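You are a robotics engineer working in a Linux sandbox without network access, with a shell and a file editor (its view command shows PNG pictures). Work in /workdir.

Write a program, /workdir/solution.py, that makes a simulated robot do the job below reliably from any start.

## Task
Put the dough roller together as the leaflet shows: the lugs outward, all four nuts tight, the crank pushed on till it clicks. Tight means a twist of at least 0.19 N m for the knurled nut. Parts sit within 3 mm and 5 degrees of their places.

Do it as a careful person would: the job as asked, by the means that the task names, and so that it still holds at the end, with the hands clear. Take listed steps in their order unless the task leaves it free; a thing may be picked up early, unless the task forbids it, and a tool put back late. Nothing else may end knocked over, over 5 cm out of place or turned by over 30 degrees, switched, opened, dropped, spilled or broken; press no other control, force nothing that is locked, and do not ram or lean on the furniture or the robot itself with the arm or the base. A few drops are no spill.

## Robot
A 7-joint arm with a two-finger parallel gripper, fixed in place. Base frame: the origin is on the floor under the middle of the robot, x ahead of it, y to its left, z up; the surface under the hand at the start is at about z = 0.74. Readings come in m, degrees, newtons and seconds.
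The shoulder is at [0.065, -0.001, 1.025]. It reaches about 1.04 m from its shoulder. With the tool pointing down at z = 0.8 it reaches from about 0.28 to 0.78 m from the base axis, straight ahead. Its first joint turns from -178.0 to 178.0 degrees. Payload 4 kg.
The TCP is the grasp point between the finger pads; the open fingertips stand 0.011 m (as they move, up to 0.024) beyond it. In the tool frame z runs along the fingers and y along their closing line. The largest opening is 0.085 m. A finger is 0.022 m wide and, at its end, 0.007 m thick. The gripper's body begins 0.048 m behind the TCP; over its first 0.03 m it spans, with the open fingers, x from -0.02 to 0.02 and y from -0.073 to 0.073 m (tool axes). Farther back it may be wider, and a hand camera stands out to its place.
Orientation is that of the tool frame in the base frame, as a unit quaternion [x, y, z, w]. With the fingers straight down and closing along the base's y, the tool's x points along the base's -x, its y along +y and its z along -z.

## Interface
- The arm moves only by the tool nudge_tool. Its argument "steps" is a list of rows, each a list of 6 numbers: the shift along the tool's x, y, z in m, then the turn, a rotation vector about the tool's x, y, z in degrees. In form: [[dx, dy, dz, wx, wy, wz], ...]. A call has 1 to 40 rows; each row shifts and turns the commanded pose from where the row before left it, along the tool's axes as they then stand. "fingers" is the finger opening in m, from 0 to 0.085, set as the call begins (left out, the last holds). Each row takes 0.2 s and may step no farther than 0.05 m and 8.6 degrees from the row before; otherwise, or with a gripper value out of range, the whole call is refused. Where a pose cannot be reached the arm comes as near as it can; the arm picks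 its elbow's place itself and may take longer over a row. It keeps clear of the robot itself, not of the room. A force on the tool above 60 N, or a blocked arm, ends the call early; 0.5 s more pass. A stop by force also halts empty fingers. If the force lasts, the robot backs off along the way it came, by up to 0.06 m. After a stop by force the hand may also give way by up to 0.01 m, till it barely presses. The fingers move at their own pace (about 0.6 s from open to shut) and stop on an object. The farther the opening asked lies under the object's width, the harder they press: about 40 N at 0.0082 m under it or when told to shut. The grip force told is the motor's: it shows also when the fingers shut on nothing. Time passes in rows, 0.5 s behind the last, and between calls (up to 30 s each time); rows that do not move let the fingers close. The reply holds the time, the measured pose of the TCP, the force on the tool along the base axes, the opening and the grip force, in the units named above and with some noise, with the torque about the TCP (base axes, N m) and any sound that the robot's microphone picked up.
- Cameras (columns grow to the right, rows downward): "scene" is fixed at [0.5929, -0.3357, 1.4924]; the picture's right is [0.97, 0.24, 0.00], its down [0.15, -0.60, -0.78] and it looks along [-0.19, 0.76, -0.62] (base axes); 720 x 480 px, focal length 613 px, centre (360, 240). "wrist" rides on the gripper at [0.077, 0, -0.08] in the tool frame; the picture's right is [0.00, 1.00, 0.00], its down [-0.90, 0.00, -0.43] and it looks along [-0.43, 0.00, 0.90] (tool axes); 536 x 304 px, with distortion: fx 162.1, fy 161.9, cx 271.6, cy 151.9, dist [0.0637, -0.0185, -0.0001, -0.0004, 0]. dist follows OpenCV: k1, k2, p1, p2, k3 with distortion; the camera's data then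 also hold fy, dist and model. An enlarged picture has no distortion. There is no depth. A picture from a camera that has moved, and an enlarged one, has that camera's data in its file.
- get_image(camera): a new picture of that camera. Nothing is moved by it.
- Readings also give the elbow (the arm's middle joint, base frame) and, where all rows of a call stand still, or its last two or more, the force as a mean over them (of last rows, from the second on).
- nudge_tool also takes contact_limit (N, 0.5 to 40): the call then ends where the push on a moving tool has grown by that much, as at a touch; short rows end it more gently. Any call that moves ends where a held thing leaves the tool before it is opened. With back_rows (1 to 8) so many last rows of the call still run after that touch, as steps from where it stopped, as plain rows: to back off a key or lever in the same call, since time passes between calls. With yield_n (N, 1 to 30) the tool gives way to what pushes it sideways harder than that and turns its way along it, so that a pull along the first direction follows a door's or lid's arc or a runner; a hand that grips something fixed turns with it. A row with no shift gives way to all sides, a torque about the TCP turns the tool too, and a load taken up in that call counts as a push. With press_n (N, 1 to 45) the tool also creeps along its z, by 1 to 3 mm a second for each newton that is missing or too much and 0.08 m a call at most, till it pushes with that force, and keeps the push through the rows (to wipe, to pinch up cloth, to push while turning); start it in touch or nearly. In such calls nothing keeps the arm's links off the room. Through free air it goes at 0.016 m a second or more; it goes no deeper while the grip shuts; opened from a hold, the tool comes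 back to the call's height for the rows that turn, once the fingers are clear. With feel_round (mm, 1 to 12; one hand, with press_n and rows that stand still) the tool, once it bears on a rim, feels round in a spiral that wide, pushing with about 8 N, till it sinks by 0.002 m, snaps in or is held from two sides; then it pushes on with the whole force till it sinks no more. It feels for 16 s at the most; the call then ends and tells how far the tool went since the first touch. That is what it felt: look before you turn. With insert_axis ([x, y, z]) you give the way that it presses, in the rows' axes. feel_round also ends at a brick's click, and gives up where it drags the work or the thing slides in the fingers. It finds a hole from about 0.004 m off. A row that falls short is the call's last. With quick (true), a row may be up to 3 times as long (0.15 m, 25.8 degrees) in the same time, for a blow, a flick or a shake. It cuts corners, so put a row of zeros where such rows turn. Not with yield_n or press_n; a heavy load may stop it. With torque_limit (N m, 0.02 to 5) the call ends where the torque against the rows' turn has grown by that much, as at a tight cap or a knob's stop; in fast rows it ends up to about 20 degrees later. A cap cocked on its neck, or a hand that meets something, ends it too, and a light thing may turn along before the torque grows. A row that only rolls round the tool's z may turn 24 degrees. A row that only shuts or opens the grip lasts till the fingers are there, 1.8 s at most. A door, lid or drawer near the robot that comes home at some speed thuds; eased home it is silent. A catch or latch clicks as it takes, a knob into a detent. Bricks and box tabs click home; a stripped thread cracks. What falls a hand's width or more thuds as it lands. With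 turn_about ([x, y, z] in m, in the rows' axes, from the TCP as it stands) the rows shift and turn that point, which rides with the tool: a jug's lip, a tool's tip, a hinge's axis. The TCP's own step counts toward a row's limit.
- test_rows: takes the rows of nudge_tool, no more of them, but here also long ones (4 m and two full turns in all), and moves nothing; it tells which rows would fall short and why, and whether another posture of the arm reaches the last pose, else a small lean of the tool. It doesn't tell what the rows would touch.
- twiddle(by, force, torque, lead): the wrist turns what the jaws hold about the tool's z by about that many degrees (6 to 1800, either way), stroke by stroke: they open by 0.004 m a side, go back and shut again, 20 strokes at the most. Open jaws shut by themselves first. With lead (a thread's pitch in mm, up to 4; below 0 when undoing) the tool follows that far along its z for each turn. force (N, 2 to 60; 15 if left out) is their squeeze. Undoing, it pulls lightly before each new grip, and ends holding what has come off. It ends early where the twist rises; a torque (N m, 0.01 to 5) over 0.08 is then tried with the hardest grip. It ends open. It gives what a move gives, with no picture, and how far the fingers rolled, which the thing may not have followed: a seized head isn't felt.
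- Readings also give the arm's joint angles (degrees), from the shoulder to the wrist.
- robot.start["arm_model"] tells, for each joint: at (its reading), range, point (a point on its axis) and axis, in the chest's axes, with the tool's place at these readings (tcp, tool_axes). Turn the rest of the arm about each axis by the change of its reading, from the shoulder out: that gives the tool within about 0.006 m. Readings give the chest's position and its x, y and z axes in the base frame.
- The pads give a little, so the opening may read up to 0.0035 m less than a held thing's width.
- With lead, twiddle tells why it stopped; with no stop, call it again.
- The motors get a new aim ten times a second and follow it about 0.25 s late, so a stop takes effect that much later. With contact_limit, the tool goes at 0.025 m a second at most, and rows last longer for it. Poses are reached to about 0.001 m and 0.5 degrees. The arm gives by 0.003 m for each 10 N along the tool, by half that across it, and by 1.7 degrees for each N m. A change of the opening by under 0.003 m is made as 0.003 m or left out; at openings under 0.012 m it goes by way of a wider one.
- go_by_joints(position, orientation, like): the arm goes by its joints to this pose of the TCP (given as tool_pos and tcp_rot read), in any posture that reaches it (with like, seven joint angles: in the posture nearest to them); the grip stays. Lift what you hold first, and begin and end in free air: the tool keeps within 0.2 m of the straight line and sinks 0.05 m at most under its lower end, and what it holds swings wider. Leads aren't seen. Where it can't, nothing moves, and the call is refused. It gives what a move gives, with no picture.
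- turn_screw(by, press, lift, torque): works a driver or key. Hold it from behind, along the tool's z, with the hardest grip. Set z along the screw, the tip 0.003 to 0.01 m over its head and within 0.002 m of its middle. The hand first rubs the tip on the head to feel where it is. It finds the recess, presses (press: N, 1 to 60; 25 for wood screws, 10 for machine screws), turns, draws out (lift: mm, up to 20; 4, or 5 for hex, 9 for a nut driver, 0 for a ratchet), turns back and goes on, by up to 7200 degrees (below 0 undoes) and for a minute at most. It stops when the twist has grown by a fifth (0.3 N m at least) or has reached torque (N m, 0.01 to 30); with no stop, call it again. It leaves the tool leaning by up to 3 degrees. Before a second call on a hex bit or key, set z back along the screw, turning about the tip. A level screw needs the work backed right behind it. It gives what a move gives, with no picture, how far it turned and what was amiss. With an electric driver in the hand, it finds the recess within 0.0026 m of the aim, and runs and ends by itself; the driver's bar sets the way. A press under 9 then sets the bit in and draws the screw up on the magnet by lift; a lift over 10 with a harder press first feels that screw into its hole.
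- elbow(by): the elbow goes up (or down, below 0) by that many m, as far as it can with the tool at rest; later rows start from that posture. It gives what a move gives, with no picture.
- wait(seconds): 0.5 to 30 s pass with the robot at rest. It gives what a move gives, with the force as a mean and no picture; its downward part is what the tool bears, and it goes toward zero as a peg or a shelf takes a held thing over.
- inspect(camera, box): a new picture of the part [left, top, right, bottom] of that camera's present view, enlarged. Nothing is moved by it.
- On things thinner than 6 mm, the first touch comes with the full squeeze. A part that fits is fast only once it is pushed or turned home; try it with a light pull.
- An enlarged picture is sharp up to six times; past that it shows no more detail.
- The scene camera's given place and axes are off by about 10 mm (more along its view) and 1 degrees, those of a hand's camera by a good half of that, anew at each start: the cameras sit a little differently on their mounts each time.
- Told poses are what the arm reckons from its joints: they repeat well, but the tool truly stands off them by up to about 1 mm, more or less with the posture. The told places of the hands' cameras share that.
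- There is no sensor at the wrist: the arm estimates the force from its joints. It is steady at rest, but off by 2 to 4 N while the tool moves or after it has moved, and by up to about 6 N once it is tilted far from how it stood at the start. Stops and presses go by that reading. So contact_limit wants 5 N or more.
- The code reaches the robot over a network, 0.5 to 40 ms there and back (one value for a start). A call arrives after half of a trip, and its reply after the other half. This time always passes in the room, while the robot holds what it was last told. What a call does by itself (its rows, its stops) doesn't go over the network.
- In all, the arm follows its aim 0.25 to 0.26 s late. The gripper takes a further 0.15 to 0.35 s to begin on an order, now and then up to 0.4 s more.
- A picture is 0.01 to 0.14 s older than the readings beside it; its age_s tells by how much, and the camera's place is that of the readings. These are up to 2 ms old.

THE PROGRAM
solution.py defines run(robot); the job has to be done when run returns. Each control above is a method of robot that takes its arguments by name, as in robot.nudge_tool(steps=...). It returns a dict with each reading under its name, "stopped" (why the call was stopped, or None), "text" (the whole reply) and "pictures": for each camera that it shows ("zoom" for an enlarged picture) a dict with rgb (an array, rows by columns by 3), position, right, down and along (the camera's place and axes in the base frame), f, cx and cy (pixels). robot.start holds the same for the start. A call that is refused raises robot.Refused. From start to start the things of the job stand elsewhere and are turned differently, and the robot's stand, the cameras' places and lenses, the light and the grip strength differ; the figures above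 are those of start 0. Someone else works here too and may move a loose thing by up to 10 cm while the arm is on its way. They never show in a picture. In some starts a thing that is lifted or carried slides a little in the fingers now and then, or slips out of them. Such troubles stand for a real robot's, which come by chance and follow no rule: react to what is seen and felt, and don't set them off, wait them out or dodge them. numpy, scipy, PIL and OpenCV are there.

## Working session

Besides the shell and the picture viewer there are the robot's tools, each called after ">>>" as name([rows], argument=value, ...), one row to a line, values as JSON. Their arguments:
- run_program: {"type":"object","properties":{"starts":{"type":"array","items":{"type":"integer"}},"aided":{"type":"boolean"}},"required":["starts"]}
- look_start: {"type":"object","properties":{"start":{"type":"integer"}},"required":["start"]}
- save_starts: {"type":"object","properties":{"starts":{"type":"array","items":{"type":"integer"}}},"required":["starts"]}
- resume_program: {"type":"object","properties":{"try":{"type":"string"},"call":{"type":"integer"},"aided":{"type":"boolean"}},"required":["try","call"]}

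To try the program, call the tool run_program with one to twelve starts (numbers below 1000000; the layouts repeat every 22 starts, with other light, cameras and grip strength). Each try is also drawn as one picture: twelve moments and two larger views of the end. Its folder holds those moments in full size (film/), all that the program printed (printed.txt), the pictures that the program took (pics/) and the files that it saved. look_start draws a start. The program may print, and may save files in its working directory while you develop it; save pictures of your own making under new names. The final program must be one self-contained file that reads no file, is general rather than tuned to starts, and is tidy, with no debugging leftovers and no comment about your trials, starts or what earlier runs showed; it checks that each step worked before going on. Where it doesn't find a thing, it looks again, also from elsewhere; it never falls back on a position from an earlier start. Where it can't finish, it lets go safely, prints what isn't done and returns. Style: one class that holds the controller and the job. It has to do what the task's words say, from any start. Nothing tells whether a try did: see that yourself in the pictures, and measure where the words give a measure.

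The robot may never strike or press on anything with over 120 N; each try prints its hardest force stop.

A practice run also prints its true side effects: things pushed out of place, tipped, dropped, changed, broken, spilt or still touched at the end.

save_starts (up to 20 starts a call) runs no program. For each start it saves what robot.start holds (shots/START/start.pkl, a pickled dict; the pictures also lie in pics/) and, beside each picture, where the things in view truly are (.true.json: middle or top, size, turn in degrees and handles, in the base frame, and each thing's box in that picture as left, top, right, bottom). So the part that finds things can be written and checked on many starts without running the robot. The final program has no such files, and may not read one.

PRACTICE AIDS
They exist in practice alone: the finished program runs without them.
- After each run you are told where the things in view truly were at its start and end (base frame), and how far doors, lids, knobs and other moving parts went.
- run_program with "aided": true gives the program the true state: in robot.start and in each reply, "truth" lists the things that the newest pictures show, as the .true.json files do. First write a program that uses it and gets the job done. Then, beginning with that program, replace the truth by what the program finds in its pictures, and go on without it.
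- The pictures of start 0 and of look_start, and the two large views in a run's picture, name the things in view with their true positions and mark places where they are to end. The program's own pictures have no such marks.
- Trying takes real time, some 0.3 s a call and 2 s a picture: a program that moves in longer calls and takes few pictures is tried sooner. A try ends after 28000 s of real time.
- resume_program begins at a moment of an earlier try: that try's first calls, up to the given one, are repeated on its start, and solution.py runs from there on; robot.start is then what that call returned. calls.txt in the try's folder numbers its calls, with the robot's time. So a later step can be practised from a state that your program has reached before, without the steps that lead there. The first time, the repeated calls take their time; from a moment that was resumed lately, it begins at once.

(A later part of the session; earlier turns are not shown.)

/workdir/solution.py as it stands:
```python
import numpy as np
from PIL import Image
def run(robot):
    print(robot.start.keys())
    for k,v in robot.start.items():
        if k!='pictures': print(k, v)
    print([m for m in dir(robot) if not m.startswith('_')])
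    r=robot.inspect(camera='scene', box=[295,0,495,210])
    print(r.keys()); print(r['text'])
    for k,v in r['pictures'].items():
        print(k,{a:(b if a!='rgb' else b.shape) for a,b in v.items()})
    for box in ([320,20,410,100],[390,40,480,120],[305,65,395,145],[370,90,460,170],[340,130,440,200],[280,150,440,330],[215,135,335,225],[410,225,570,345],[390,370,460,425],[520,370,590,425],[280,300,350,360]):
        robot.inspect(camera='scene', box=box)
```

View /workdir/dev/m0.png

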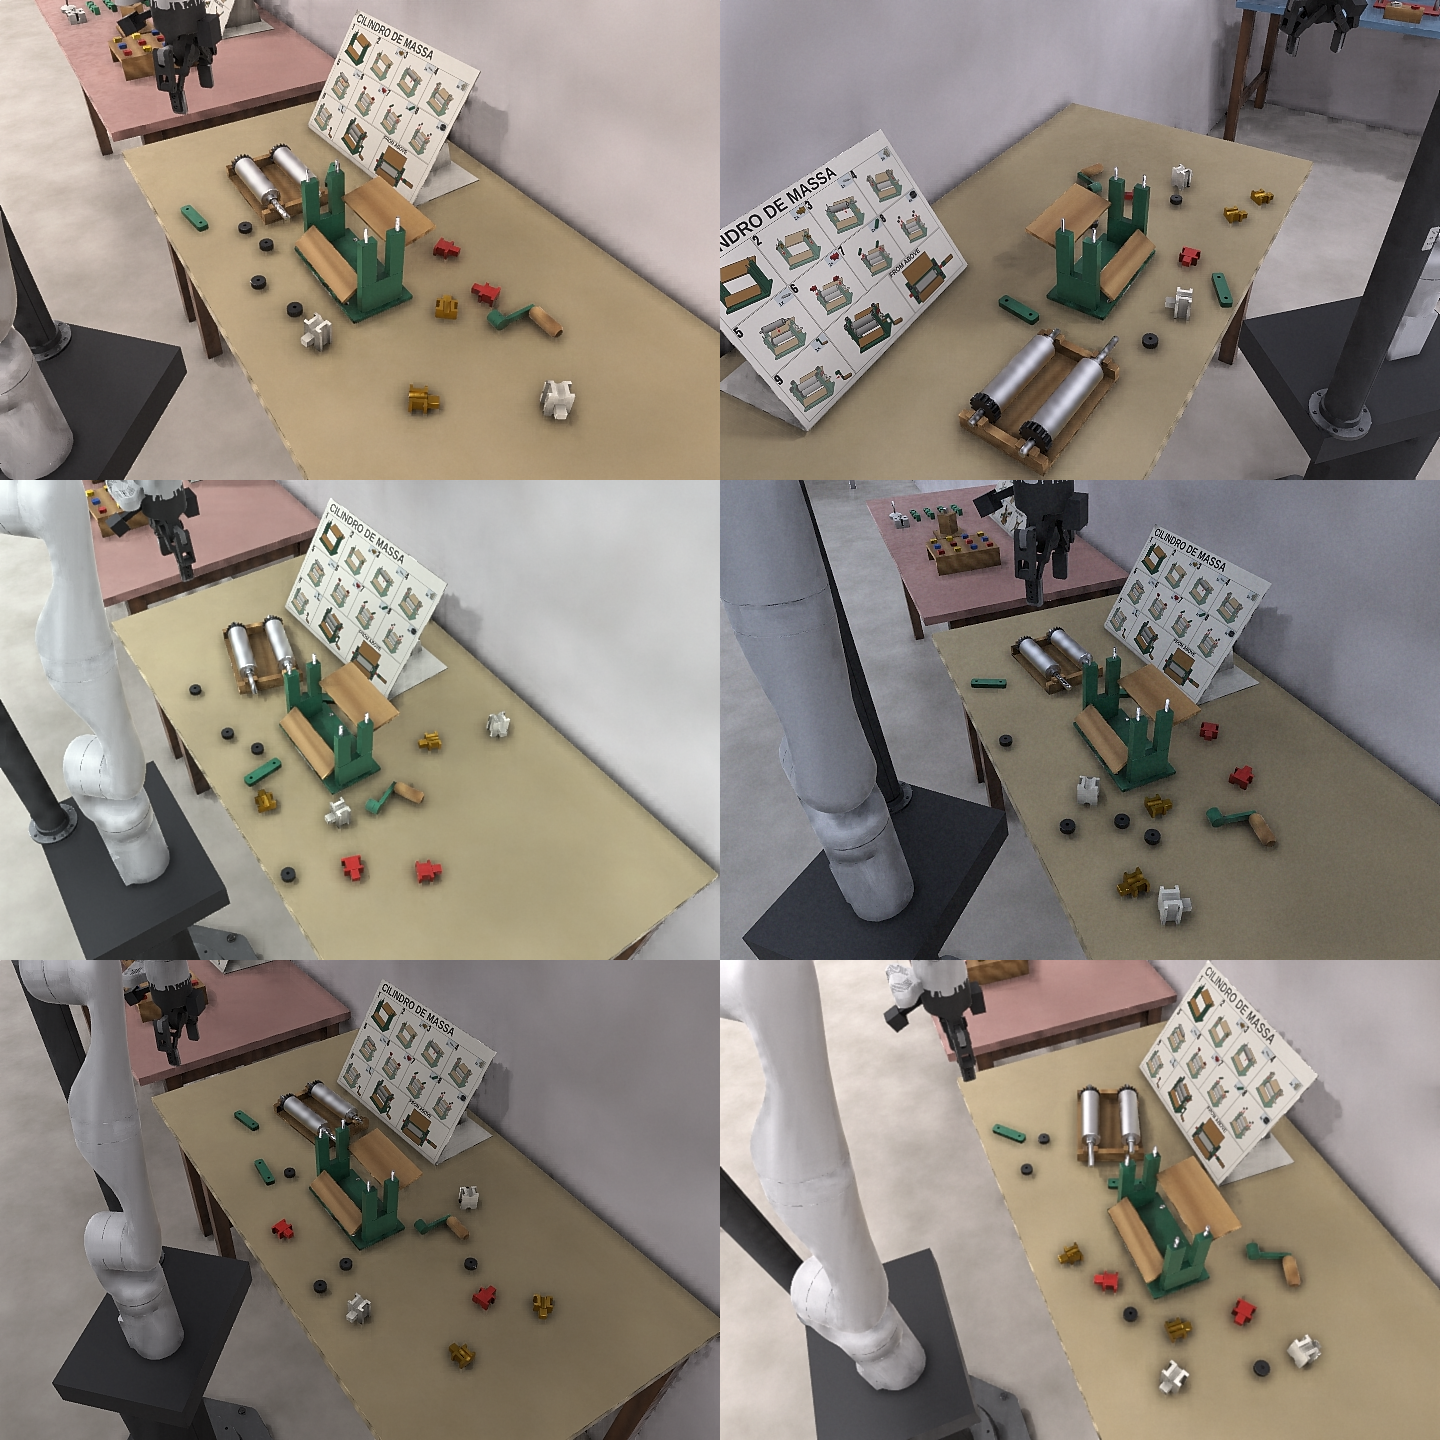

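View /workdir/dev/m6.png

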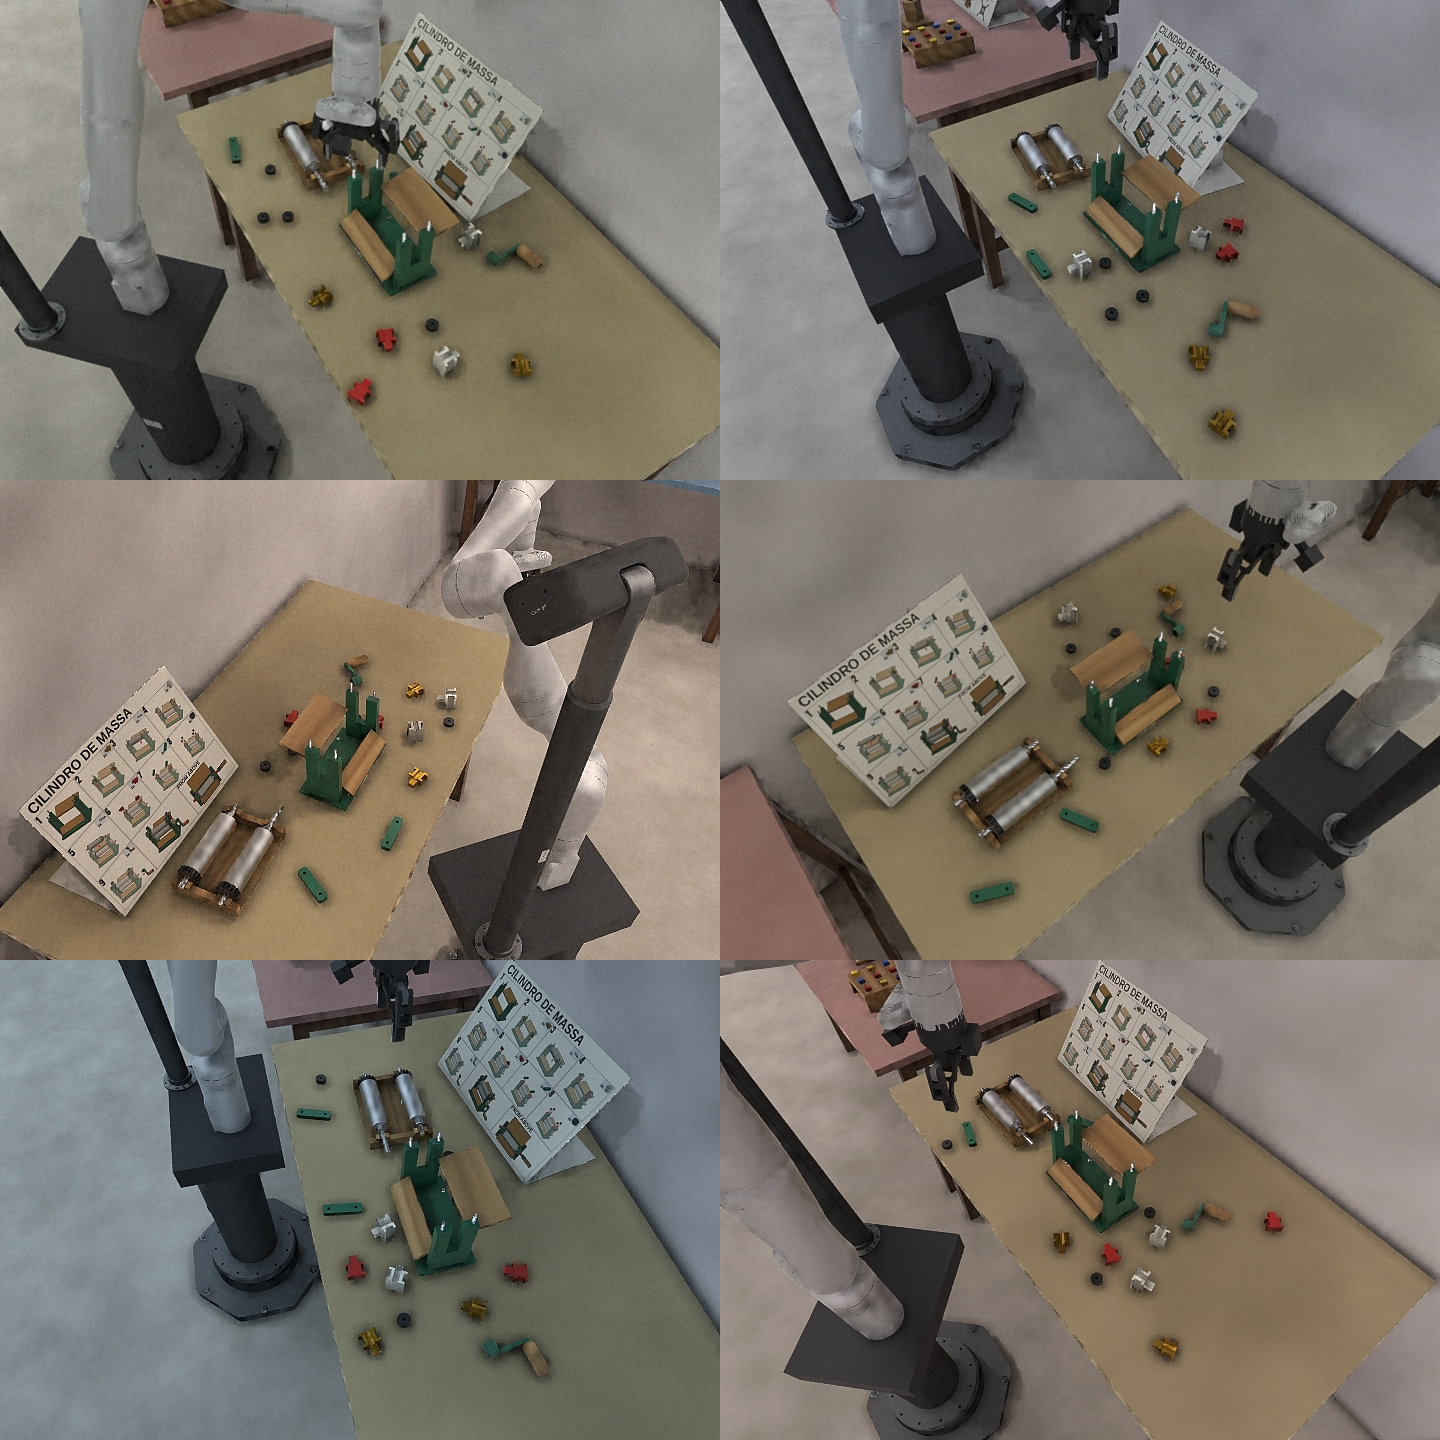

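View /workdir/dev/m12.png

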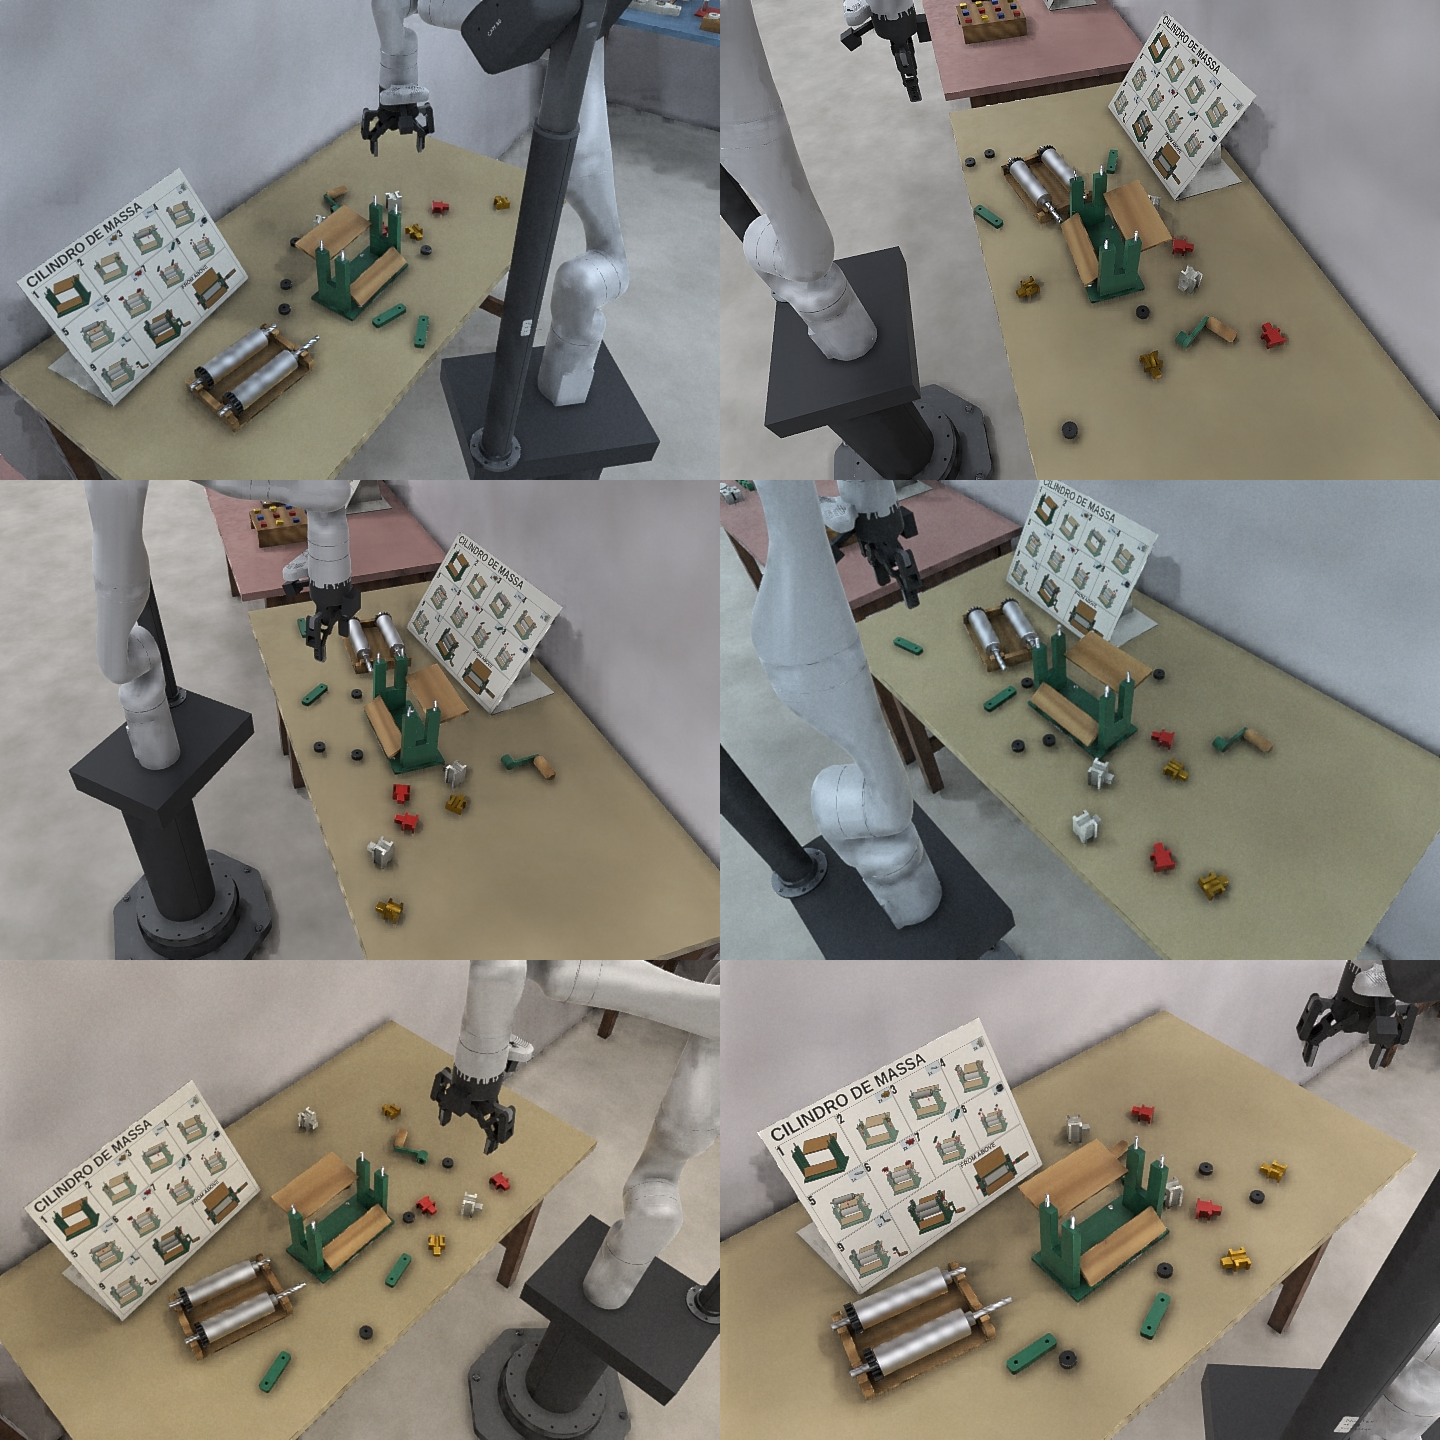

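```bash
cd /workdir && python3 -c "
import json,numpy as np
for s in range(20):
    T={}
    for c in ('scene','wrist'):
        for t in json.load(open(f'shots/{s}/pics/000_{c}.true.json'))['things']:
            T[(t['name'],tuple(t['centre']))]=t
    print('start',s,len(T))
    out=[]
    for (n,c),t in sorted(T.items()):
        out.append(f\"{n.split()[0][:5]}({c[0]:.2f},{c[1]:.2f},{c[2]:.3f} r{np.hypot(c[0],c[1]):.2f} y{t['yaw']:.0f})\")
    if s<6: print(' '.join(out))
    print({n:t['size'] for (n,c),t in T.items()} if s<3 else '', 'rmax',max(np.hypot(c[0],c[1]) for n,c in T).round(2),'rmin',min(np.hypot(c[0],c[1]) for n,c in T).round(2), [ (n[:6],c,t['yaw']) for (n,c),t in T.items() if n in('crank','roller cradle')])
"
```

```text
start 0 16
beari(0.04,0.53,0.746 r0.53 y-127) beari(0.26,0.75,0.746 r0.80 y-173) brass(0.56,0.20,0.750 r0.59 y8) brass(0.56,0.41,0.750 r0.69 y95) crank(0.69,0.39,0.752 r0.80 y45) drivi(0.14,0.63,0.774 r0.65 y-135) idle(0.19,0.71,0.774 r0.73 y-135) knurl(0.15,0.52,0.748 r0.54 y146) knurl(0.21,0.48,0.748 r0.52 y118) knurl(0.23,0.38,0.748 r0.44 y83) knurl(0.32,0.33,0.748 r0.46 y157) press(0.55,0.55,0.750 r0.78 y-15) press(0.62,0.45,0.750 r0.77 y163) rolle(0.16,0.68,0.758 r0.69 y-45) space(0.37,0.27,0.763 r0.46 y-120) space(0.74,0.24,0.763 r0.78 y-78)
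{'brass bush': [0.044, 0.036, 0.02], 'spacer block': [0.044, 0.036, 0.046], 'pressure block': [0.044, 0.036, 0.02], 'driving roller': [0.046, 0.046, 0.258], 'idle roller': [0.046, 0.046, 0.22], 'bearing bridge': [0.022, 0.084, 0.012], 'knurled nut': [0.026, 0.026, 0.016], 'crank': [0.09, 0.024, 0.087], 'roller cradle': [0.208, 0.15, 0.037]} rmax 0.8 rmin 0.44 [('crank', (0.693, 0.392, 0.752), 45.0), ('roller', (0.159, 0.675, 0.758), -45.0)]
start 1 15
beari(0.24,0.22,0.746 r0.33 y77) beari(0.29,0.59,0.746 r0.66 y-53) brass(0.46,0.08,0.750 r0.46 y-92) brass(0.50,-0.01,0.750 r0.50 y-85) crank(0.67,0.34,0.752 r0.75 y22) drivi(0.07,0.55,0.774 r0.55 y-138) idle(0.12,0.62,0.774 r0.64 y-138) knurl(0.15,0.40,0.748 r0.42 y-84) knurl(0.50,0.39,0.748 r0.64 y-63) knurl(0.51,0.48,0.748 r0.70 y34) knurl(0.54,0.19,0.748 r0.57 y-155) press(0.34,0.24,0.750 r0.42 y141) press(0.58,0.27,0.750 r0.64 y71) space(0.21,0.32,0.763 r0.38 y63) space(0.61,0.14,0.763 r0.63 y-67)
{'brass bush': [0.044, 0.036, 0.02], 'spacer block': [0.044, 0.036, 0.046], 'pressure block': [0.044, 0.036, 0.02], 'driving roller': [0.046, 0.046, 0.258], 'idle roller': [0.046, 0.046, 0.22], 'bearing bridge': [0.022, 0.084, 0.012], 'knurled nut': [0.026, 0.026, 0.016], 'crank': [0.09, 0.024, 0.087]} rmax 0.75 rmin 0.33 [('crank', (0.674, 0.336, 0.752), 22.0)]
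start 2 16
beari(0.34,0.06,0.746 r0.35 y-82) beari(0.55,0.18,0.746 r0.58 y-128) brass(0.31,-0.00,0.750 r0.31 y79) brass(0.67,-0.06,0.750 r0.68 y159) crank(0.52,-0.15,0.752 r0.54 y26) drivi(0.45,0.37,0.774 r0.58 y165) idle(0.55,0.36,0.774 r0.65 y165) knurl(0.27,-0.17,0.748 r0.32 y169) knurl(0.32,0.35,0.748 r0.48 y37) knurl(0.32,0.19,0.748 r0.38 y87) knurl(0.36,0.12,0.748 r0.38 y7) press(0.37,-0.23,0.750 r0.44 y-109) press(0.49,-0.31,0.750 r0.58 y-26) rolle(0.50,0.37,0.758 r0.62 y-105) space(0.40,-0.12,0.763 r0.42 y178) space(0.82,-0.12,0.763 r0.83 y-106)
{'brass bush': [0.044, 0.036, 0.02], 'spacer block': [0.044, 0.036, 0.046], 'pressure block': [0.044, 0.036, 0.02], 'driving roller': [0.046, 0.046, 0.258], 'idle roller': [0.046, 0.046, 0.22], 'bearing bridge': [0.022, 0.084, 0.012], 'knurled nut': [0.026, 0.026, 0.016], 'crank': [0.09, 0.024, 0.087], 'roller cradle': [0.208, 0.15, 0.037]} rmax 0.83 rmin 0.31 [('crank', (0.524, -0.148, 0.752), 26.0), ('roller', (0.5, 0.372, 0.758), -105.0)]
start 3 15
beari(-0.05,0.56,0.746 r0.57 y-73) beari(0.28,0.64,0.746 r0.70 y112) brass(0.42,0.14,0.750 r0.44 y-135) brass(0.42,0.32,0.750 r0.53 y38) crank(0.56,0.31,0.752 r0.65 y33) drivi(0.05,0.65,0.774 r0.65 y-129) idle(0.09,0.73,0.774 r0.74 y-129) knurl(0.08,0.38,0.748 r0.39 y-124) knurl(0.28,0.21,0.748 r0.36 y-49) knurl(0.37,0.26,0.748 r0.45 y-99) knurl(0.43,0.24,0.748 r0.49 y85) press(0.47,0.55,0.750 r0.73 y-86) press(0.56,0.44,0.750 r0.71 y70) space(0.29,0.30,0.763 r0.42 y100) space(0.49,0.12,0.763 r0.51 y23)
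 rmax 0.74 rmin 0.36 [('crank', (0.565, 0.313, 0.752), 33.0)]
start 4 15
beari(0.00,0.66,0.746 r0.66 y57) beari(0.11,0.48,0.746 r0.49 y40) brass(0.62,0.09,0.750 r0.63 y142) brass(0.77,0.23,0.750 r0.80 y-87) crank(0.55,0.39,0.752 r0.67 y44) drivi(0.17,0.66,0.774 r0.68 y-126) idle(0.21,0.75,0.774 r0.78 y-126) knurl(0.17,0.49,0.748 r0.52 y114) knurl(0.33,0.18,0.748 r0.37 y141) knurl(0.36,0.25,0.748 r0.44 y155) knurl(0.62,0.31,0.748 r0.69 y-68) press(0.21,0.31,0.750 r0.38 y-32) press(0.66,0.23,0.750 r0.70 y58) space(0.41,0.13,0.763 r0.43 y-116) space(0.59,0.49,0.763 r0.77 y109)
 rmax 0.8 rmin 0.37 [('crank', (0.547, 0.386, 0.752), 44.0)]
start 5 15
beari(0.41,0.45,0.746 r0.61 y-139) beari(0.60,0.21,0.746 r0.63 y66) brass(0.42,0.09,0.750 r0.42 y-177) brass(0.55,-0.13,0.750 r0.56 y-3) crank(0.77,-0.09,0.752 r0.78 y-24) drivi(0.58,0.38,0.774 r0.70 y158) idle(0.68,0.36,0.774 r0.77 y158) knurl(0.41,0.33,0.748 r0.52 y-85) knurl(0.47,-0.07,0.748 r0.48 y-52) knurl(0.47,0.40,0.748 r0.62 y-83) knurl(0.64,-0.25,0.748 r0.69 y109) press(0.46,0.01,0.750 r0.46 y150) press(0.66,-0.15,0.750 r0.68 y-144) space(0.48,-0.21,0.763 r0.53 y-155) space(0.73,-0.26,0.763 r0.77 y2)
 rmax 0.78 rmin 0.42 [('crank', (0.772, -0.087, 0.752), -24.0)]
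start 6 15
 rmax 0.81 rmin 0.36 [('crank', (0.349, -0.728, 0.752), -38.0)]
start 7 16
 rmax 0.79 rmin 0.33 [('crank', (0.506, -0.566, 0.752), 37.0), ('roller', (0.47, 0.086, 0.758), -98.0)]
start 8 15
 rmax 0.77 rmin 0.36 [('crank', (0.757, 0.165, 0.752), 12.0)]
start 9 15
 rmax 0.84 rmin 0.36 [('crank', (0.573, 0.017, 0.752), 1.0)]
start 10 16
 rmax 0.87 rmin 0.26 [('crank', (0.499, -0.71, 0.752), 8.0), ('roller', (0.443, -0.074, 0.758), -92.0)]
start 11 14
 rmax 0.95 rmin 0.46 [('crank', (0.73, 0.323, 0.752), 67.0)]
start 12 15
 rmax 0.82 rmin 0.34 [('crank', (0.734, 0.36, 0.752), 27.0)]
start 13 16
 rmax 0.87 rmin 0.41 [('crank', (0.718, -0.207, 0.752), 32.0), ('roller', (0.533, 0.303, 0.758), -76.0)]
start 14 15
 rmax 0.88 rmin 0.42 [('crank', (0.815, 0.336, 0.752), 48.0)]
start 15 15
 rmax 0.76 rmin 0.37 [('crank', (0.718, -0.191, 0.752), -3.0)]
start 16 15
 rmax 0.84 rmin 0.33 [('crank', (0.044, -0.554, 0.752), -62.0)]
start 17 15
 rmax 0.79 rmin 0.38 [('crank', (0.582, 0.34, 0.752), 53.0)]
start 18 15
 rmax 0.85 rmin 0.42 [('crank', (0.731, 0.093, 0.752), -7.0)]
start 19 15
 rmax 0.83 rmin 0.45 [('crank', (0.715, 0.426, 0.752), 63.0)]
```

```bash
cd /workdir && python3 -c "
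import json,numpy as np
for s in range(20):
    T={}
    for c in ('scene','wrist'):
        for t in json.load(open(f'shots/{s}/pics/000_{c}.true.json'))['things']:
            T[(t['name'],tuple(t['centre']))]=t
    L=sorted([(round(float(np.hypot(c[0]-.06,c[1])),2),n[:6]) for n,c in T])
    print(s,L[:1],L[-4:])
"
cat > dev/base.py << 'EOF'
import numpy as np, pickle, time
from scipy.spatial.transform import Rotation as Rot
def down(yaw, tilt=0.0):
    """tool x along yaw (deg) ; tilt>0: the hand leans toward tool +x (camera side)"""
    c,s=np.cos(np.radians(yaw)),np.sin(np.radians(yaw))
    R=np.array([[c,s,0],[s,-c,0],[0,0,-1.0]])
    return R@Rot.from_euler('y',-tilt,degrees=True).as_matrix()
class Bot:
    def __init__(s,robot):
        s.r=robot; s.last=robot.start; s.shots=[]
        s.sync()
    def sync(s):
        s.p=np.array(s.last['tool_pos'],float); s.R=Rot.from_quat(s.last['tcp_rot']).as_matrix()
    def rows(s,p,R,step=0.04,turn=8.0):
        rv=Rot.from_matrix(s.R.T@R).as_rotvec(degrees=True)
        n=int(max(1,np.ceil(np.linalg.norm(p-s.p)/step),np.ceil(np.linalg.norm(rv)/turn)))
        out=[];Rc=s.R.copy();d=(p-s.p)/n;dR=Rot.from_rotvec(rv/n,degrees=True).as_matrix()
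        for i in range(n):
            out.append([*map(float,Rc.T@d),*map(float,rv/n)]);Rc=Rc@dR
        return out
    def go(s,p,R=None,step=0.04,turn=8.0,**kw):
        p=np.array(p,float);R=s.R if R is None else R
        rows=s.rows(p,R,step,turn)
        for i in range(0,len(rows),40):
            s.last=s.r.nudge_tool(steps=rows[i:i+40],**kw)
        s.p,s.R=p,R
        return s.last
    def err(s):
        return (np.array(s.last['tool_pos'])-s.p)*1000, Rot.from_matrix(Rot.from_quat(s.last['tcp_rot']).as_matrix()@s.R.T).as_rotvec(degrees=True)
    def pic(s,cam='wrist'):
        r=s.r.get_image(camera=cam); return r
    def zoom(s,box,cam='wrist'):
        r=s.r.inspect(camera=cam,box=[float(b) for b in box]); return r
EOF
cat > dev/e1.py << 'EOF'
def run(robot):
    b=Bot(robot)
    r=b.go([0.33,0.42,1.08],down(225))
    print(r['text']); print(r.keys(), list(r.get('pictures',{}).keys()), b.err())
    r=b.pic(); print(r['text'], r.keys())
    r=b.zoom([180,60,360,180]); print(r['text']); print({a:(v if a!='rgb' else v.shape) for a,v in r['pictures']['zoom'].items()})
    r=b.zoom([0,0,536,304]); print(r['text']); print({a:(v if a!='rgb' else v.shape) for a,v in r['pictures']['zoom'].items()})
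    r=b.zoom([20,20,120,120]); print(r['text']); print({a:(v if a!='rgb' else v.shape) for a,v in r['pictures']['zoom'].items()})
    r=robot.test_rows(steps=[[0,0,0.1,0,0,0],[0.5,0,0,0,0,0],[0,0,0,0,0,170]]); print(r)
    t=time.time()
    r=robot.go_by_joints(position=[0.4,0.4,1.05],orientation=list(Rot.from_matrix(down(225)).as_quat())); print(r['text'],time.time()-t)
    r=robot.wait(seconds=1); print(r['text'])
    r=robot.elbow(by=0.02); print(r['text'])
EOF
cat dev/base.py dev/e1.py > solution.py
```

```text
0 [(0.41, 'spacer')] [(0.72, 'spacer'), (0.73, 'pressu'), (0.74, 'crank'), (0.78, 'bearin')]
1 [(0.28, 'bearin')] [(0.63, 'idle r'), (0.64, 'bearin'), (0.66, 'knurle'), (0.7, 'crank')]
2 [(0.25, 'brass ')] [(0.58, 'roller'), (0.6, 'idle r'), (0.62, 'brass '), (0.77, 'spacer')]
3 [(0.31, 'knurle')] [(0.66, 'pressu'), (0.68, 'bearin'), (0.69, 'pressu'), (0.73, 'idle r')]
4 [(0.32, 'knurle')] [(0.67, 'drivin'), (0.72, 'spacer'), (0.74, 'brass '), (0.76, 'idle r')]
5 [(0.37, 'brass ')] [(0.65, 'drivin'), (0.71, 'idle r'), (0.71, 'spacer'), (0.72, 'crank')]
6 [(0.3, 'knurle')] [(0.63, 'spacer'), (0.69, 'spacer'), (0.77, 'brass '), (0.78, 'crank')]
7 [(0.27, 'bearin')] [(0.7, 'pressu'), (0.72, 'crank'), (0.74, 'pressu'), (0.76, 'brass ')]
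8 [(0.33, 'bearin')] [(0.66, 'knurle'), (0.69, 'pressu'), (0.7, 'idle r'), (0.72, 'crank')]
9 [(0.31, 'knurle')] [(0.7, 'drivin'), (0.74, 'spacer'), (0.77, 'idle r'), (0.82, 'bearin')]
10 [(0.2, 'bearin')] [(0.65, 'knurle'), (0.72, 'brass '), (0.75, 'pressu'), (0.83, 'crank')]
11 [(0.41, 'brass ')] [(0.68, 'idle r'), (0.69, 'bearin'), (0.74, 'crank'), (0.89, 'pressu')]
12 [(0.3, 'bearin')] [(0.67, 'spacer'), (0.7, 'spacer'), (0.71, 'knurle'), (0.76, 'crank')]
13 [(0.35, 'brass ')] [(0.71, 'pressu'), (0.71, 'spacer'), (0.75, 'bearin'), (0.82, 'pressu')]
14 [(0.36, 'knurle')] [(0.66, 'spacer'), (0.68, 'brass '), (0.69, 'idle r'), (0.83, 'crank')]
15 [(0.32, 'spacer')] [(0.66, 'bearin'), (0.69, 'crank'), (0.7, 'idle r'), (0.7, 'knurle')]
16 [(0.33, 'pressu')] [(0.7, 'bearin'), (0.74, 'drivin'), (0.79, 'spacer'), (0.8, 'idle r')]
17 [(0.34, 'bearin')] [(0.64, 'drivin'), (0.72, 'idle r'), (0.74, 'pressu'), (0.74, 'spacer')]
18 [(0.36, 'pressu')] [(0.71, 'knurle'), (0.73, 'spacer'), (0.74, 'drivin'), (0.81, 'idle r')]
19 [(0.39, 'brass ')] [(0.66, 'spacer'), (0.71, 'idle r'), (0.76, 'brass '), (0.78, 'crank')]
```

>>> run_program(starts=[0])

```text
start 0: the program ran to its end; ended at 8 s after 9 calls; force stops 0; side effects: none; picture: runs/003_start0/film.png
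truly, at the start (base frame, m): brass bush middle [0.563, 0.406, 0.75], turned 95.0 degrees; brass bush middle [0.557, 0.205, 0.75], turned 8.0 degrees; spacer block middle [0.369, 0.274, 0.763], turned -120.0 degrees; spacer block middle [0.744, 0.236, 0.763], turned -78.0 degrees; pressure block middle [0.545, 0.551, 0.75], turned -15.0 degrees; pressure block middle [0.622, 0.45, 0.75], turned 163.0 degrees; driving roller middle [0.141, 0.631, 0.774], turned -135.0 degrees; idle roller middle [0.192, 0.708, 0.774], turned -135.0 degrees; bearing bridge middle [0.035, 0.529, 0.746], turned -127.0 degrees; bearing bridge middle [0.26, 0.752, 0.746], turned -173.0 degrees; knurled nut middle [0.232, 0.379, 0.748], turned 83.0 degrees; knurled nut middle [0.149, 0.52, 0.748], turned 146.0 degrees; knurled nut middle [0.316, 0.332, 0.748], turned 157.0 degrees; knurled nut middle [0.208, 0.481, 0.748], turned 118.0 degrees; crank middle [0.693, 0.392, 0.752], turned 45.0 degrees; roller cradle middle [0.159, 0.675, 0.758], turned -45.0 degrees
truly, at the end (base frame, m): brass bush middle [0.563, 0.406, 0.75], turned 95.0 degrees; brass bush middle [0.557, 0.205, 0.75], turned 8.0 degrees; spacer block middle [0.369, 0.274, 0.763], turned -120.0 degrees; spacer block middle [0.744, 0.236, 0.763], turned -78.0 degrees; pressure block middle [0.545, 0.551, 0.75], turned -15.0 degrees; pressure block middle [0.622, 0.45, 0.75], turned 163.0 degrees; driving roller middle [0.141, 0.631, 0.774], turned -135.0 degrees; idle roller middle [0.192, 0.708, 0.774], turned -135.0 degrees; bearing bridge middle [0.035, 0.529, 0.746], turned -127.0 degrees; bearing bridge middle [0.26, 0.752, 0.746], turned -173.0 degrees; knurled nut middle [0.232, 0.379, 0.748], turned 83.0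 degrees; knurled nut middle [0.149, 0.52, 0.748], turned 146.0 degrees; knurled nut middle [0.316, 0.332, 0.748], turned 157.0 degrees; knurled nut middle [0.208, 0.481, 0.748], turned 118.0 degrees; crank middle [0.693, 0.392, 0.752], turned 45.0 degrees
0.17800764]))
taken dict_keys(['stopped', 'text', 'taken', 'pictures'])
2.58 times; it has an f, cx and cy of its own
{'position': array([0.277 , 0.365 , 1.1605]), 'right': array([-7.108e-01,  7.035e-01, -6.000e-04]), 'down': array([0.6361, 0.643 , 0.4267]), 'along': array([ 0.3006,  0.3029, -0.9044]), 'f': 419.0, 'cx': 271.6, 'cy': 233.5, 'age_s': 0.031, 'rgb': (306, 536, 3)}
0.97 times; it has an f, cx and cy of its own
{'position': array([0.2769, 0.3649, 1.1605]), 'right': array([-0.7106,  0.7036, -0.0011]), 'down': array([0.6362, 0.6431, 0.4264]), 'along': array([ 0.3007,  0.3023, -0.9045]), 'f': 156.8, 'cx': 274.4, 'cy': 152.7, 'age_s': 0.028, 'rgb': (306, 536, 3)}
3.13 times; it has an f, cx and cy of its own
{'position': array([0.2768, 0.3649, 1.1605]), 'right': array([-0.7105,  0.7037, -0.0013]), 'down': array([0.6362, 0.6431, 0.4264]), 'along': array([ 0.3009,  0.3022, -0.9045]), 'f': 507.8, 'cx': 875.4, 'cy': 401.1, 'age_s': 0.014, 'rgb': (306, 536, 3)}
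{'stopped': None, 'text': "would fall short: row 2, 3 (row 2: the arm would meet the robot's body; short by 0.084 m and 0.0 degrees; no clear posture reaches the last pose from here)", 'would fall short': "row 2, 3 (row 2: the arm would meet the robot's body; short by 0.084 m and 0.0 degrees; no clear posture reaches the last pose from here)", 'pictures': {}}
clock: 5.2
tool_pos: [0.4006, 0.3998, 1.0507]
tcp_rot: [-0.382, 0.924, -0.001, -0.001]
wrist_force: [-0.7, -0.5, 0.5]
torque: [-0.05, 0.05, -0.06]
opening: 0.0851
grip_force: 0.1
joint angles: [21.0, 44.1, -66.9, 63.3, 39.9, 94.6, 148.4]
elbow: [0.333, 0.0949, 1.3309]
chest position: [0.0001, 0.0, 1.0249]
chest axes: [[1.0, 0.0, 0.0], [0.0, 1.0, 0.0], [0.0, 0.0, 1.0]] 1.2091012001037598
clock: 6.7
tool_pos: [0.4003, 0.3999, 1.0505]
tcp_rot: [-0.382, 0.924, -0.001, -0.001]
wrist_force: [-0.7, -0.8, 0.5]
mean force: [-0.62, -0.63, 0.52]
torque: [-0.02, 0.04, -0.06]
opening: 0.0851
grip_force: 0.0
joint angles: [21.1, 44.1, -66.8, 63.3, 39.9, 94.6, 148.4]
elbow: [0.332, 0.095, 1.331]
chest position: [0.0001, 0.0, 1.0249]
chest axes: [[1.0, 0.0, 0.0], [0.0, 1.0, 0.0], [0.0, 0.0, 1.0]]
clock: 7.8
tool_pos: [0.4, 0.3999, 1.0502]
tcp_rot: [-0.382, 0.924, -0.001, -0.001]
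wrist_force: [-0.6, 1.6, 0.0]
torque: [-0.23, -0.02, 0.01]
opening: 0.0851
grip_force: 0.1
joint angles: [23.8, 40.2, -56.3, 63.6, 32.5, 91.3, 153.0]
elbow: [0.3079, 0.1001, 1.3499]
chest position: [0.0001, 0.0, 1.0249]
chest axes: [[1.0, 0.0, 0.0], [0.0, 1.0, 0.0], [0.0, 0.0, 1.0]]
```

```bash
cd /workdir && head -30 runs/003_start0/printed.txt; cat runs/003_start0/calls.txt; ls runs/003_start0/pics; cat runs/003_start0/pics/001*.json
```

```text
clock: 1.7
tool_pos: [0.3309, 0.4193, 1.0801]
tcp_rot: [-0.384, 0.923, -0.001, -0.001]
wrist_force: [1.3, 0.3, 0.9]
torque: [-0.16, 0.28, 0.04]
opening: 0.0851
grip_force: 0.0
joint angles: [51.4, 26.8, -9.7, 65.7, 4.2, 88.1, 165.0]
elbow: [0.182, 0.144, 1.4011]
joints allow a turn about the tool's z of: [360.0, -10.0]
chest position: [0.0001, 0.0, 1.0249]
chest axes: [[1.0, 0.0, 0.0], [0.0, 1.0, 0.0], [0.0, 0.0, 1.0]]
dict_keys(['stopped', 'text', 'clock', 'tool_pos', 'tcp_rot', 'wrist_force', 'torque', 'opening', 'grip_force', 'joint angles', 'elbow', "joints allow a turn about the tool's z of", 'chest position', 'chest axes', 'pictures']) [] (array([ 0.9, -0.7,  0.1]), array([-0.14976711,  0.06203557,  0.17800764]))
taken dict_keys(['stopped', 'text', 'taken', 'pictures'])
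2.58 times; it has an f, cx and cy of its own
{'position': array([0.277 , 0.365 , 1.1605]), 'right': array([-7.108e-01,  7.035e-01, -6.000e-04]), 'down': array([0.6361, 0.643 , 0.4267]), 'along': array([ 0.3006,  0.3029, -0.9044]), 'f': 419.0, 'cx': 271.6, 'cy': 233.5, 'age_s': 0.031, 'rgb': (306, 536, 3)}
0.97 times; it has an f, cx and cy of its own
{'position': array([0.2769, 0.3649, 1.1605]), 'right': array([-0.7106,  0.7036, -0.0011]), 'down': array([0.6362, 0.6431, 0.4264]), 'along': array([ 0.3007,  0.3023, -0.9045]), 'f': 156.8, 'cx': 274.4, 'cy': 152.7, 'age_s': 0.028, 'rgb': (306, 536, 3)}
3.13 times; it has an f, cx and cy of its own
{'position': array([0.2768, 0.3649, 1.1605]), 'right': array([-0.7105,  0.7037, -0.0013]), 'down': array([0.6362, 0.6431, 0.4264]), 'along': array([ 0.3009,  0.3022, -0.9045]), 'f': 507.8, 'cx': 875.4, 'cy': 401.1, 'age_s': 0.014, 'rgb': (306, 536, 3)}
{'stopped': None, 'text': "would fall short: row 2, 3 (row 2: the arm would meet the robot's body; short by 0.084 m and 0.0 degrees; no clear posture reaches the last pose from here)", 'would fall short': "row 2, 3 (row 2: the arm would meet the robot's body; short by 0.084 m and 0.0 degrees; no clear posture reaches the last pose from here)", 'pictures': {}}
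clock: 5.2
tool_pos: [0.4006, 0.3998, 1.0507]
tcp_rot: [-0.382, 0.924, -0.001, -0.001]
wrist_force: [-0.7, -0.5, 0.5]
torque: [-0.05, 0.05, -0.06]
opening: 0.0851
grip_force: 0.1
joint angles: [21.0, 44.1, -66.9, 63.3, 39.9, 94.6, 148.4]
elbow: [0.333, 0.0949, 1.3309]
1 1.7 s nudge_tool
2 1.8 s get_image
3 1.8 s inspect
4 1.8 s inspect
5 1.8 s inspect
6 1.9 s test_rows
7 5.2 s go_by_joints
8 6.7 s wait
9 7.8 s elbow
000_scene.json
000_scene.png
000_wrist.json
000_wrist.png
002_wrist.json
002_wrist.png
003_zoom.json
003_zoom.png
004_zoom.json
004_zoom.png
005_zoom.json
005_zoom.pngcat: 'runs/003_start0/pics/001*.json': No such file or directory
```

View /workdir/runs/003_start0/film.png

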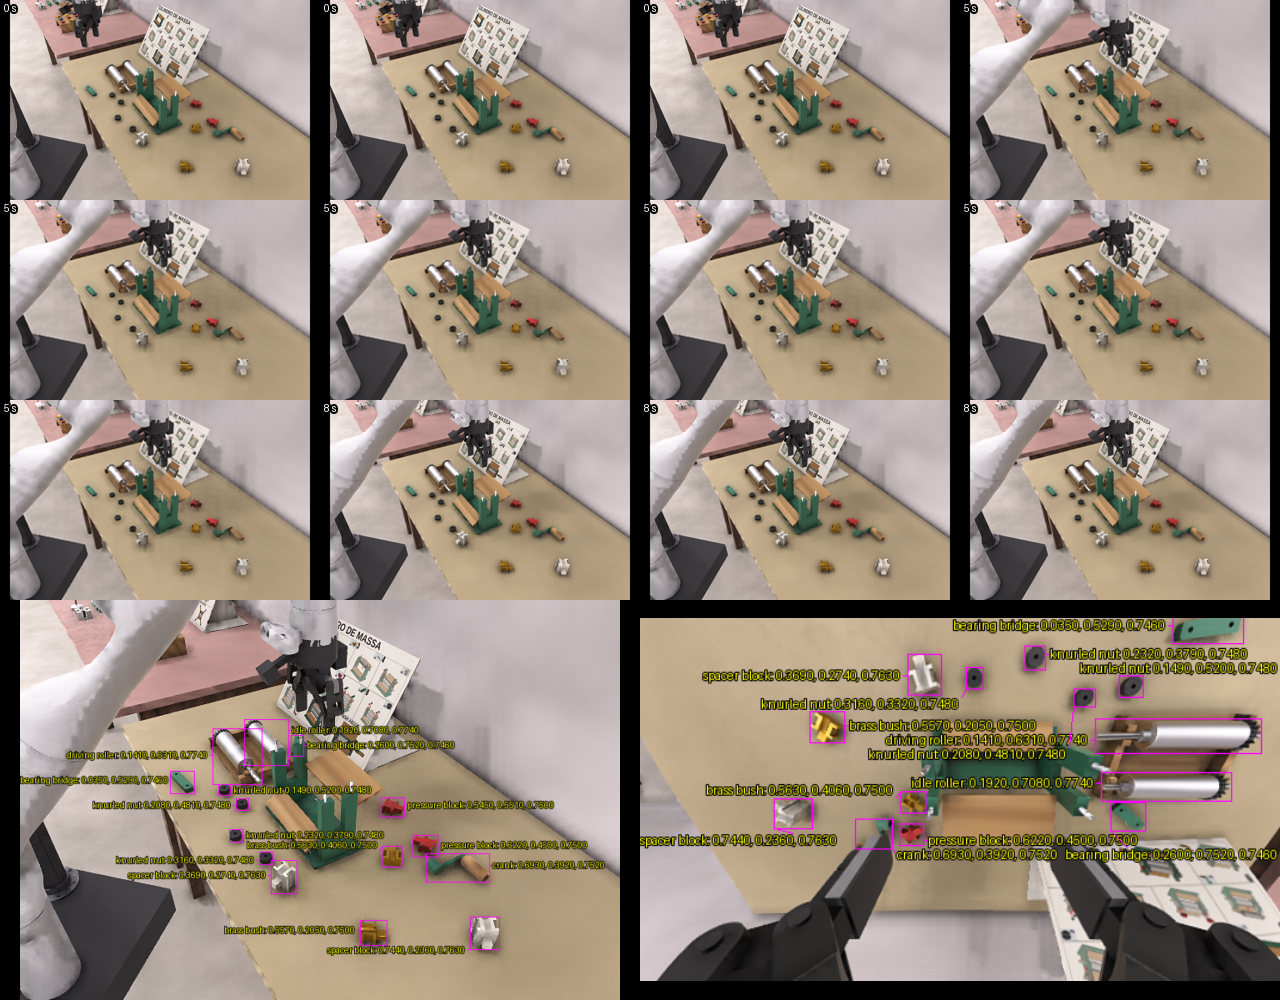

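View /workdir/runs/003_start0/pics/003_zoom.png

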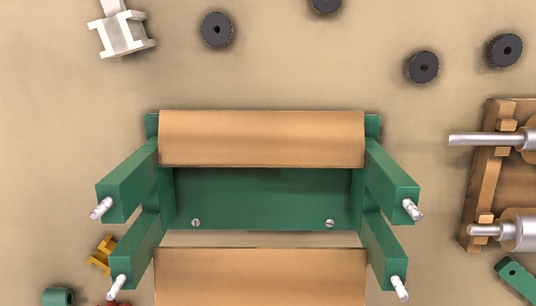

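```bash
cd /workdir && cat runs/003_start0/pics/003_zoom.json; echo; cat runs/002_start0/pics/007_zoom.json; echo; python3 -c "
import json,numpy as np
def ray(j,u,v):
    return np.array(j['position']), np.array(j['along'])+(u-j['cx'])/j['f']*np.array(j['right'])+(v-j['cy'])/j['f']*np.array(j['down'])
j=json.load(open('runs/002_start0/pics/007_zoom.json'))
for uv in [(221,52),(299,28),(376,210),(461,178)]:
    o,d=ray(j,*uv); print(o+d*(0.93-o[2])/d[2])
for uv in [(345,462),(499,395),(187,265)]:
    o,d=ray(j,*uv); print(o+d*(0.74-o[2])/d[2])
"; which gcc g++ cc; python3 -c "import numba" ; python3 -c "import mujoco"; python3 -c "import matplotlib; print('mpl')"; pip list 2>/dev/null | head -40
```

```text
{"position": [0.277, 0.365, 1.1605], "right": [-0.7108, 0.7035, -0.0006], "down": [0.6361, 0.643, 0.4267], "along": [0.3006, 0.3029, -0.9044], "f": 419.0, "cx": 271.6, "cy": 233.5, "age_s": 0.031}
{"position": [0.5929, -0.3357, 1.4924], "right": [0.9706, 0.2408, 0.0], "down": [0.1493, -0.6018, -0.7846], "along": [-0.1889, 0.7615, -0.62], "f": 1633.7, "cx": 360.0, "cy": 240.0, "age_s": 0.044}
[0.28642409 0.52456682 0.93      ]
[0.32752136 0.56577511 0.93      ]
[0.4237545  0.38394102 0.93      ]
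[0.4646826  0.42584914 0.93      ]
[0.40907736 0.36585173 0.74      ]
[0.49305523 0.44969249 0.74      ]
[0.24837505 0.52954091 0.74      ]which: no gcc in (/usr/local/sbin:/usr/local/bin:/usr/sbin:/usr/bin:/sbin:/bin)
which: no g++ in (/usr/local/sbin:/usr/local/bin:/usr/sbin:/usr/bin:/sbin:/bin)
which: no cc in (/usr/local/sbin:/usr/local/bin:/usr/sbin:/usr/bin:/sbin:/bin)
Traceback (most recent call last):
  File "<string>", line 1, in <module>
    import numba
ModuleNotFoundError: No module named 'numba'
Traceback (most recent call last):
  File "<string>", line 1, in <module>
    import matplotlib; print('mpl')
    ^^^^^^^^^^^^^^^^^
ModuleNotFoundError: No module named 'matplotlib'
```

```bash
cd /workdir && cat >> dev/base.py << 'EOF'
CAM_P=np.array([0.077,0,-0.08])
def cam_axes():
    a=np.radians(25.4)
    return np.array([[0,1,0],[-np.cos(a),0,-np.sin(a)],[-np.sin(a),0,np.cos(a)]])
def boxat(s,pt,rad):
    R=Rot.from_quat(s.last['tcp_rot']).as_matrix(); p=np.array(s.last['tool_pos'])
    q=cam_axes()@(R.T@(np.array(pt)-p)-CAM_P)
    x,y=q[0]/q[2],q[1]/q[2]; r2=x*x+y*y; k=1+0.0637*r2-0.0185*r2*r2
    u,v=271.6+162.1*x*k,151.9+161.9*y*k
    h=max(25.5,162*rad/q[2]); w=h*536/304
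    if w>268: w=268;h=152
    u=np.clip(u,w,536-w); v=np.clip(v,h,304-h)
    return [u-w,v-h,u+w,v+h]
Bot.boxat=boxat
def yawof(R):
    return np.degrees(np.arctan2(R[0,1],-R[1,1]))
def goyaw(s,p,yaw,tilt=0,**kw):
    """turn through the side away from the robot"""
    p=np.array(p,float)
    az0=np.degrees(np.arctan2(s.p[1],s.p[0]-0.06)); az1=np.degrees(np.arctan2(p[1],p[0]-.06))
    y0=yawof(s.R); t0=np.degrees(np.arcsin(s.R[2,0]))*-1
    j7=s.last['joint angles'][6]
    r0=(y0-az0+180)%360-180
    if abs(r0)>150: r0=r0%360 if j7>0 else r0%360-360
    r1=(yaw-az1+180)%360-180
    y0=az0+r0;y1=az1+r1
    n=int(max(1,np.ceil(abs(y1-y0)/7),np.ceil(np.linalg.norm(p-s.p)/0.04),np.ceil(abs(tilt-t0)/4)))
    rows=[];p0=s.p.copy()
    for i in range(1,n+1):
        f=i/n; q=p0+(p-p0)*f; R=down(y0+(y1-y0)*f,t0+(tilt-t0)*f)
        rows+=s.rows(q,R,0.049,8.5); s.p,s.R=q,R
    for i in range(0,len(rows),40):
        s.last=s.r.nudge_tool(steps=rows[i:i+40],**kw)
    return s.last
Bot.goyaw=goyaw
EOF
python3 - << 'EOF'
exec(open('/workdir/dev/base.py').read())
R=down(30,20); print(R, yawof(R), np.degrees(np.arcsin(R[2,0])))
EOF
```

```text
[[ 0.81379768  0.5        -0.29619813]
 [ 0.46984631 -0.8660254  -0.17101007]
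 [-0.34202014  0.         -0.93969262]] 29.999999999999996 -19.999999999999996
```

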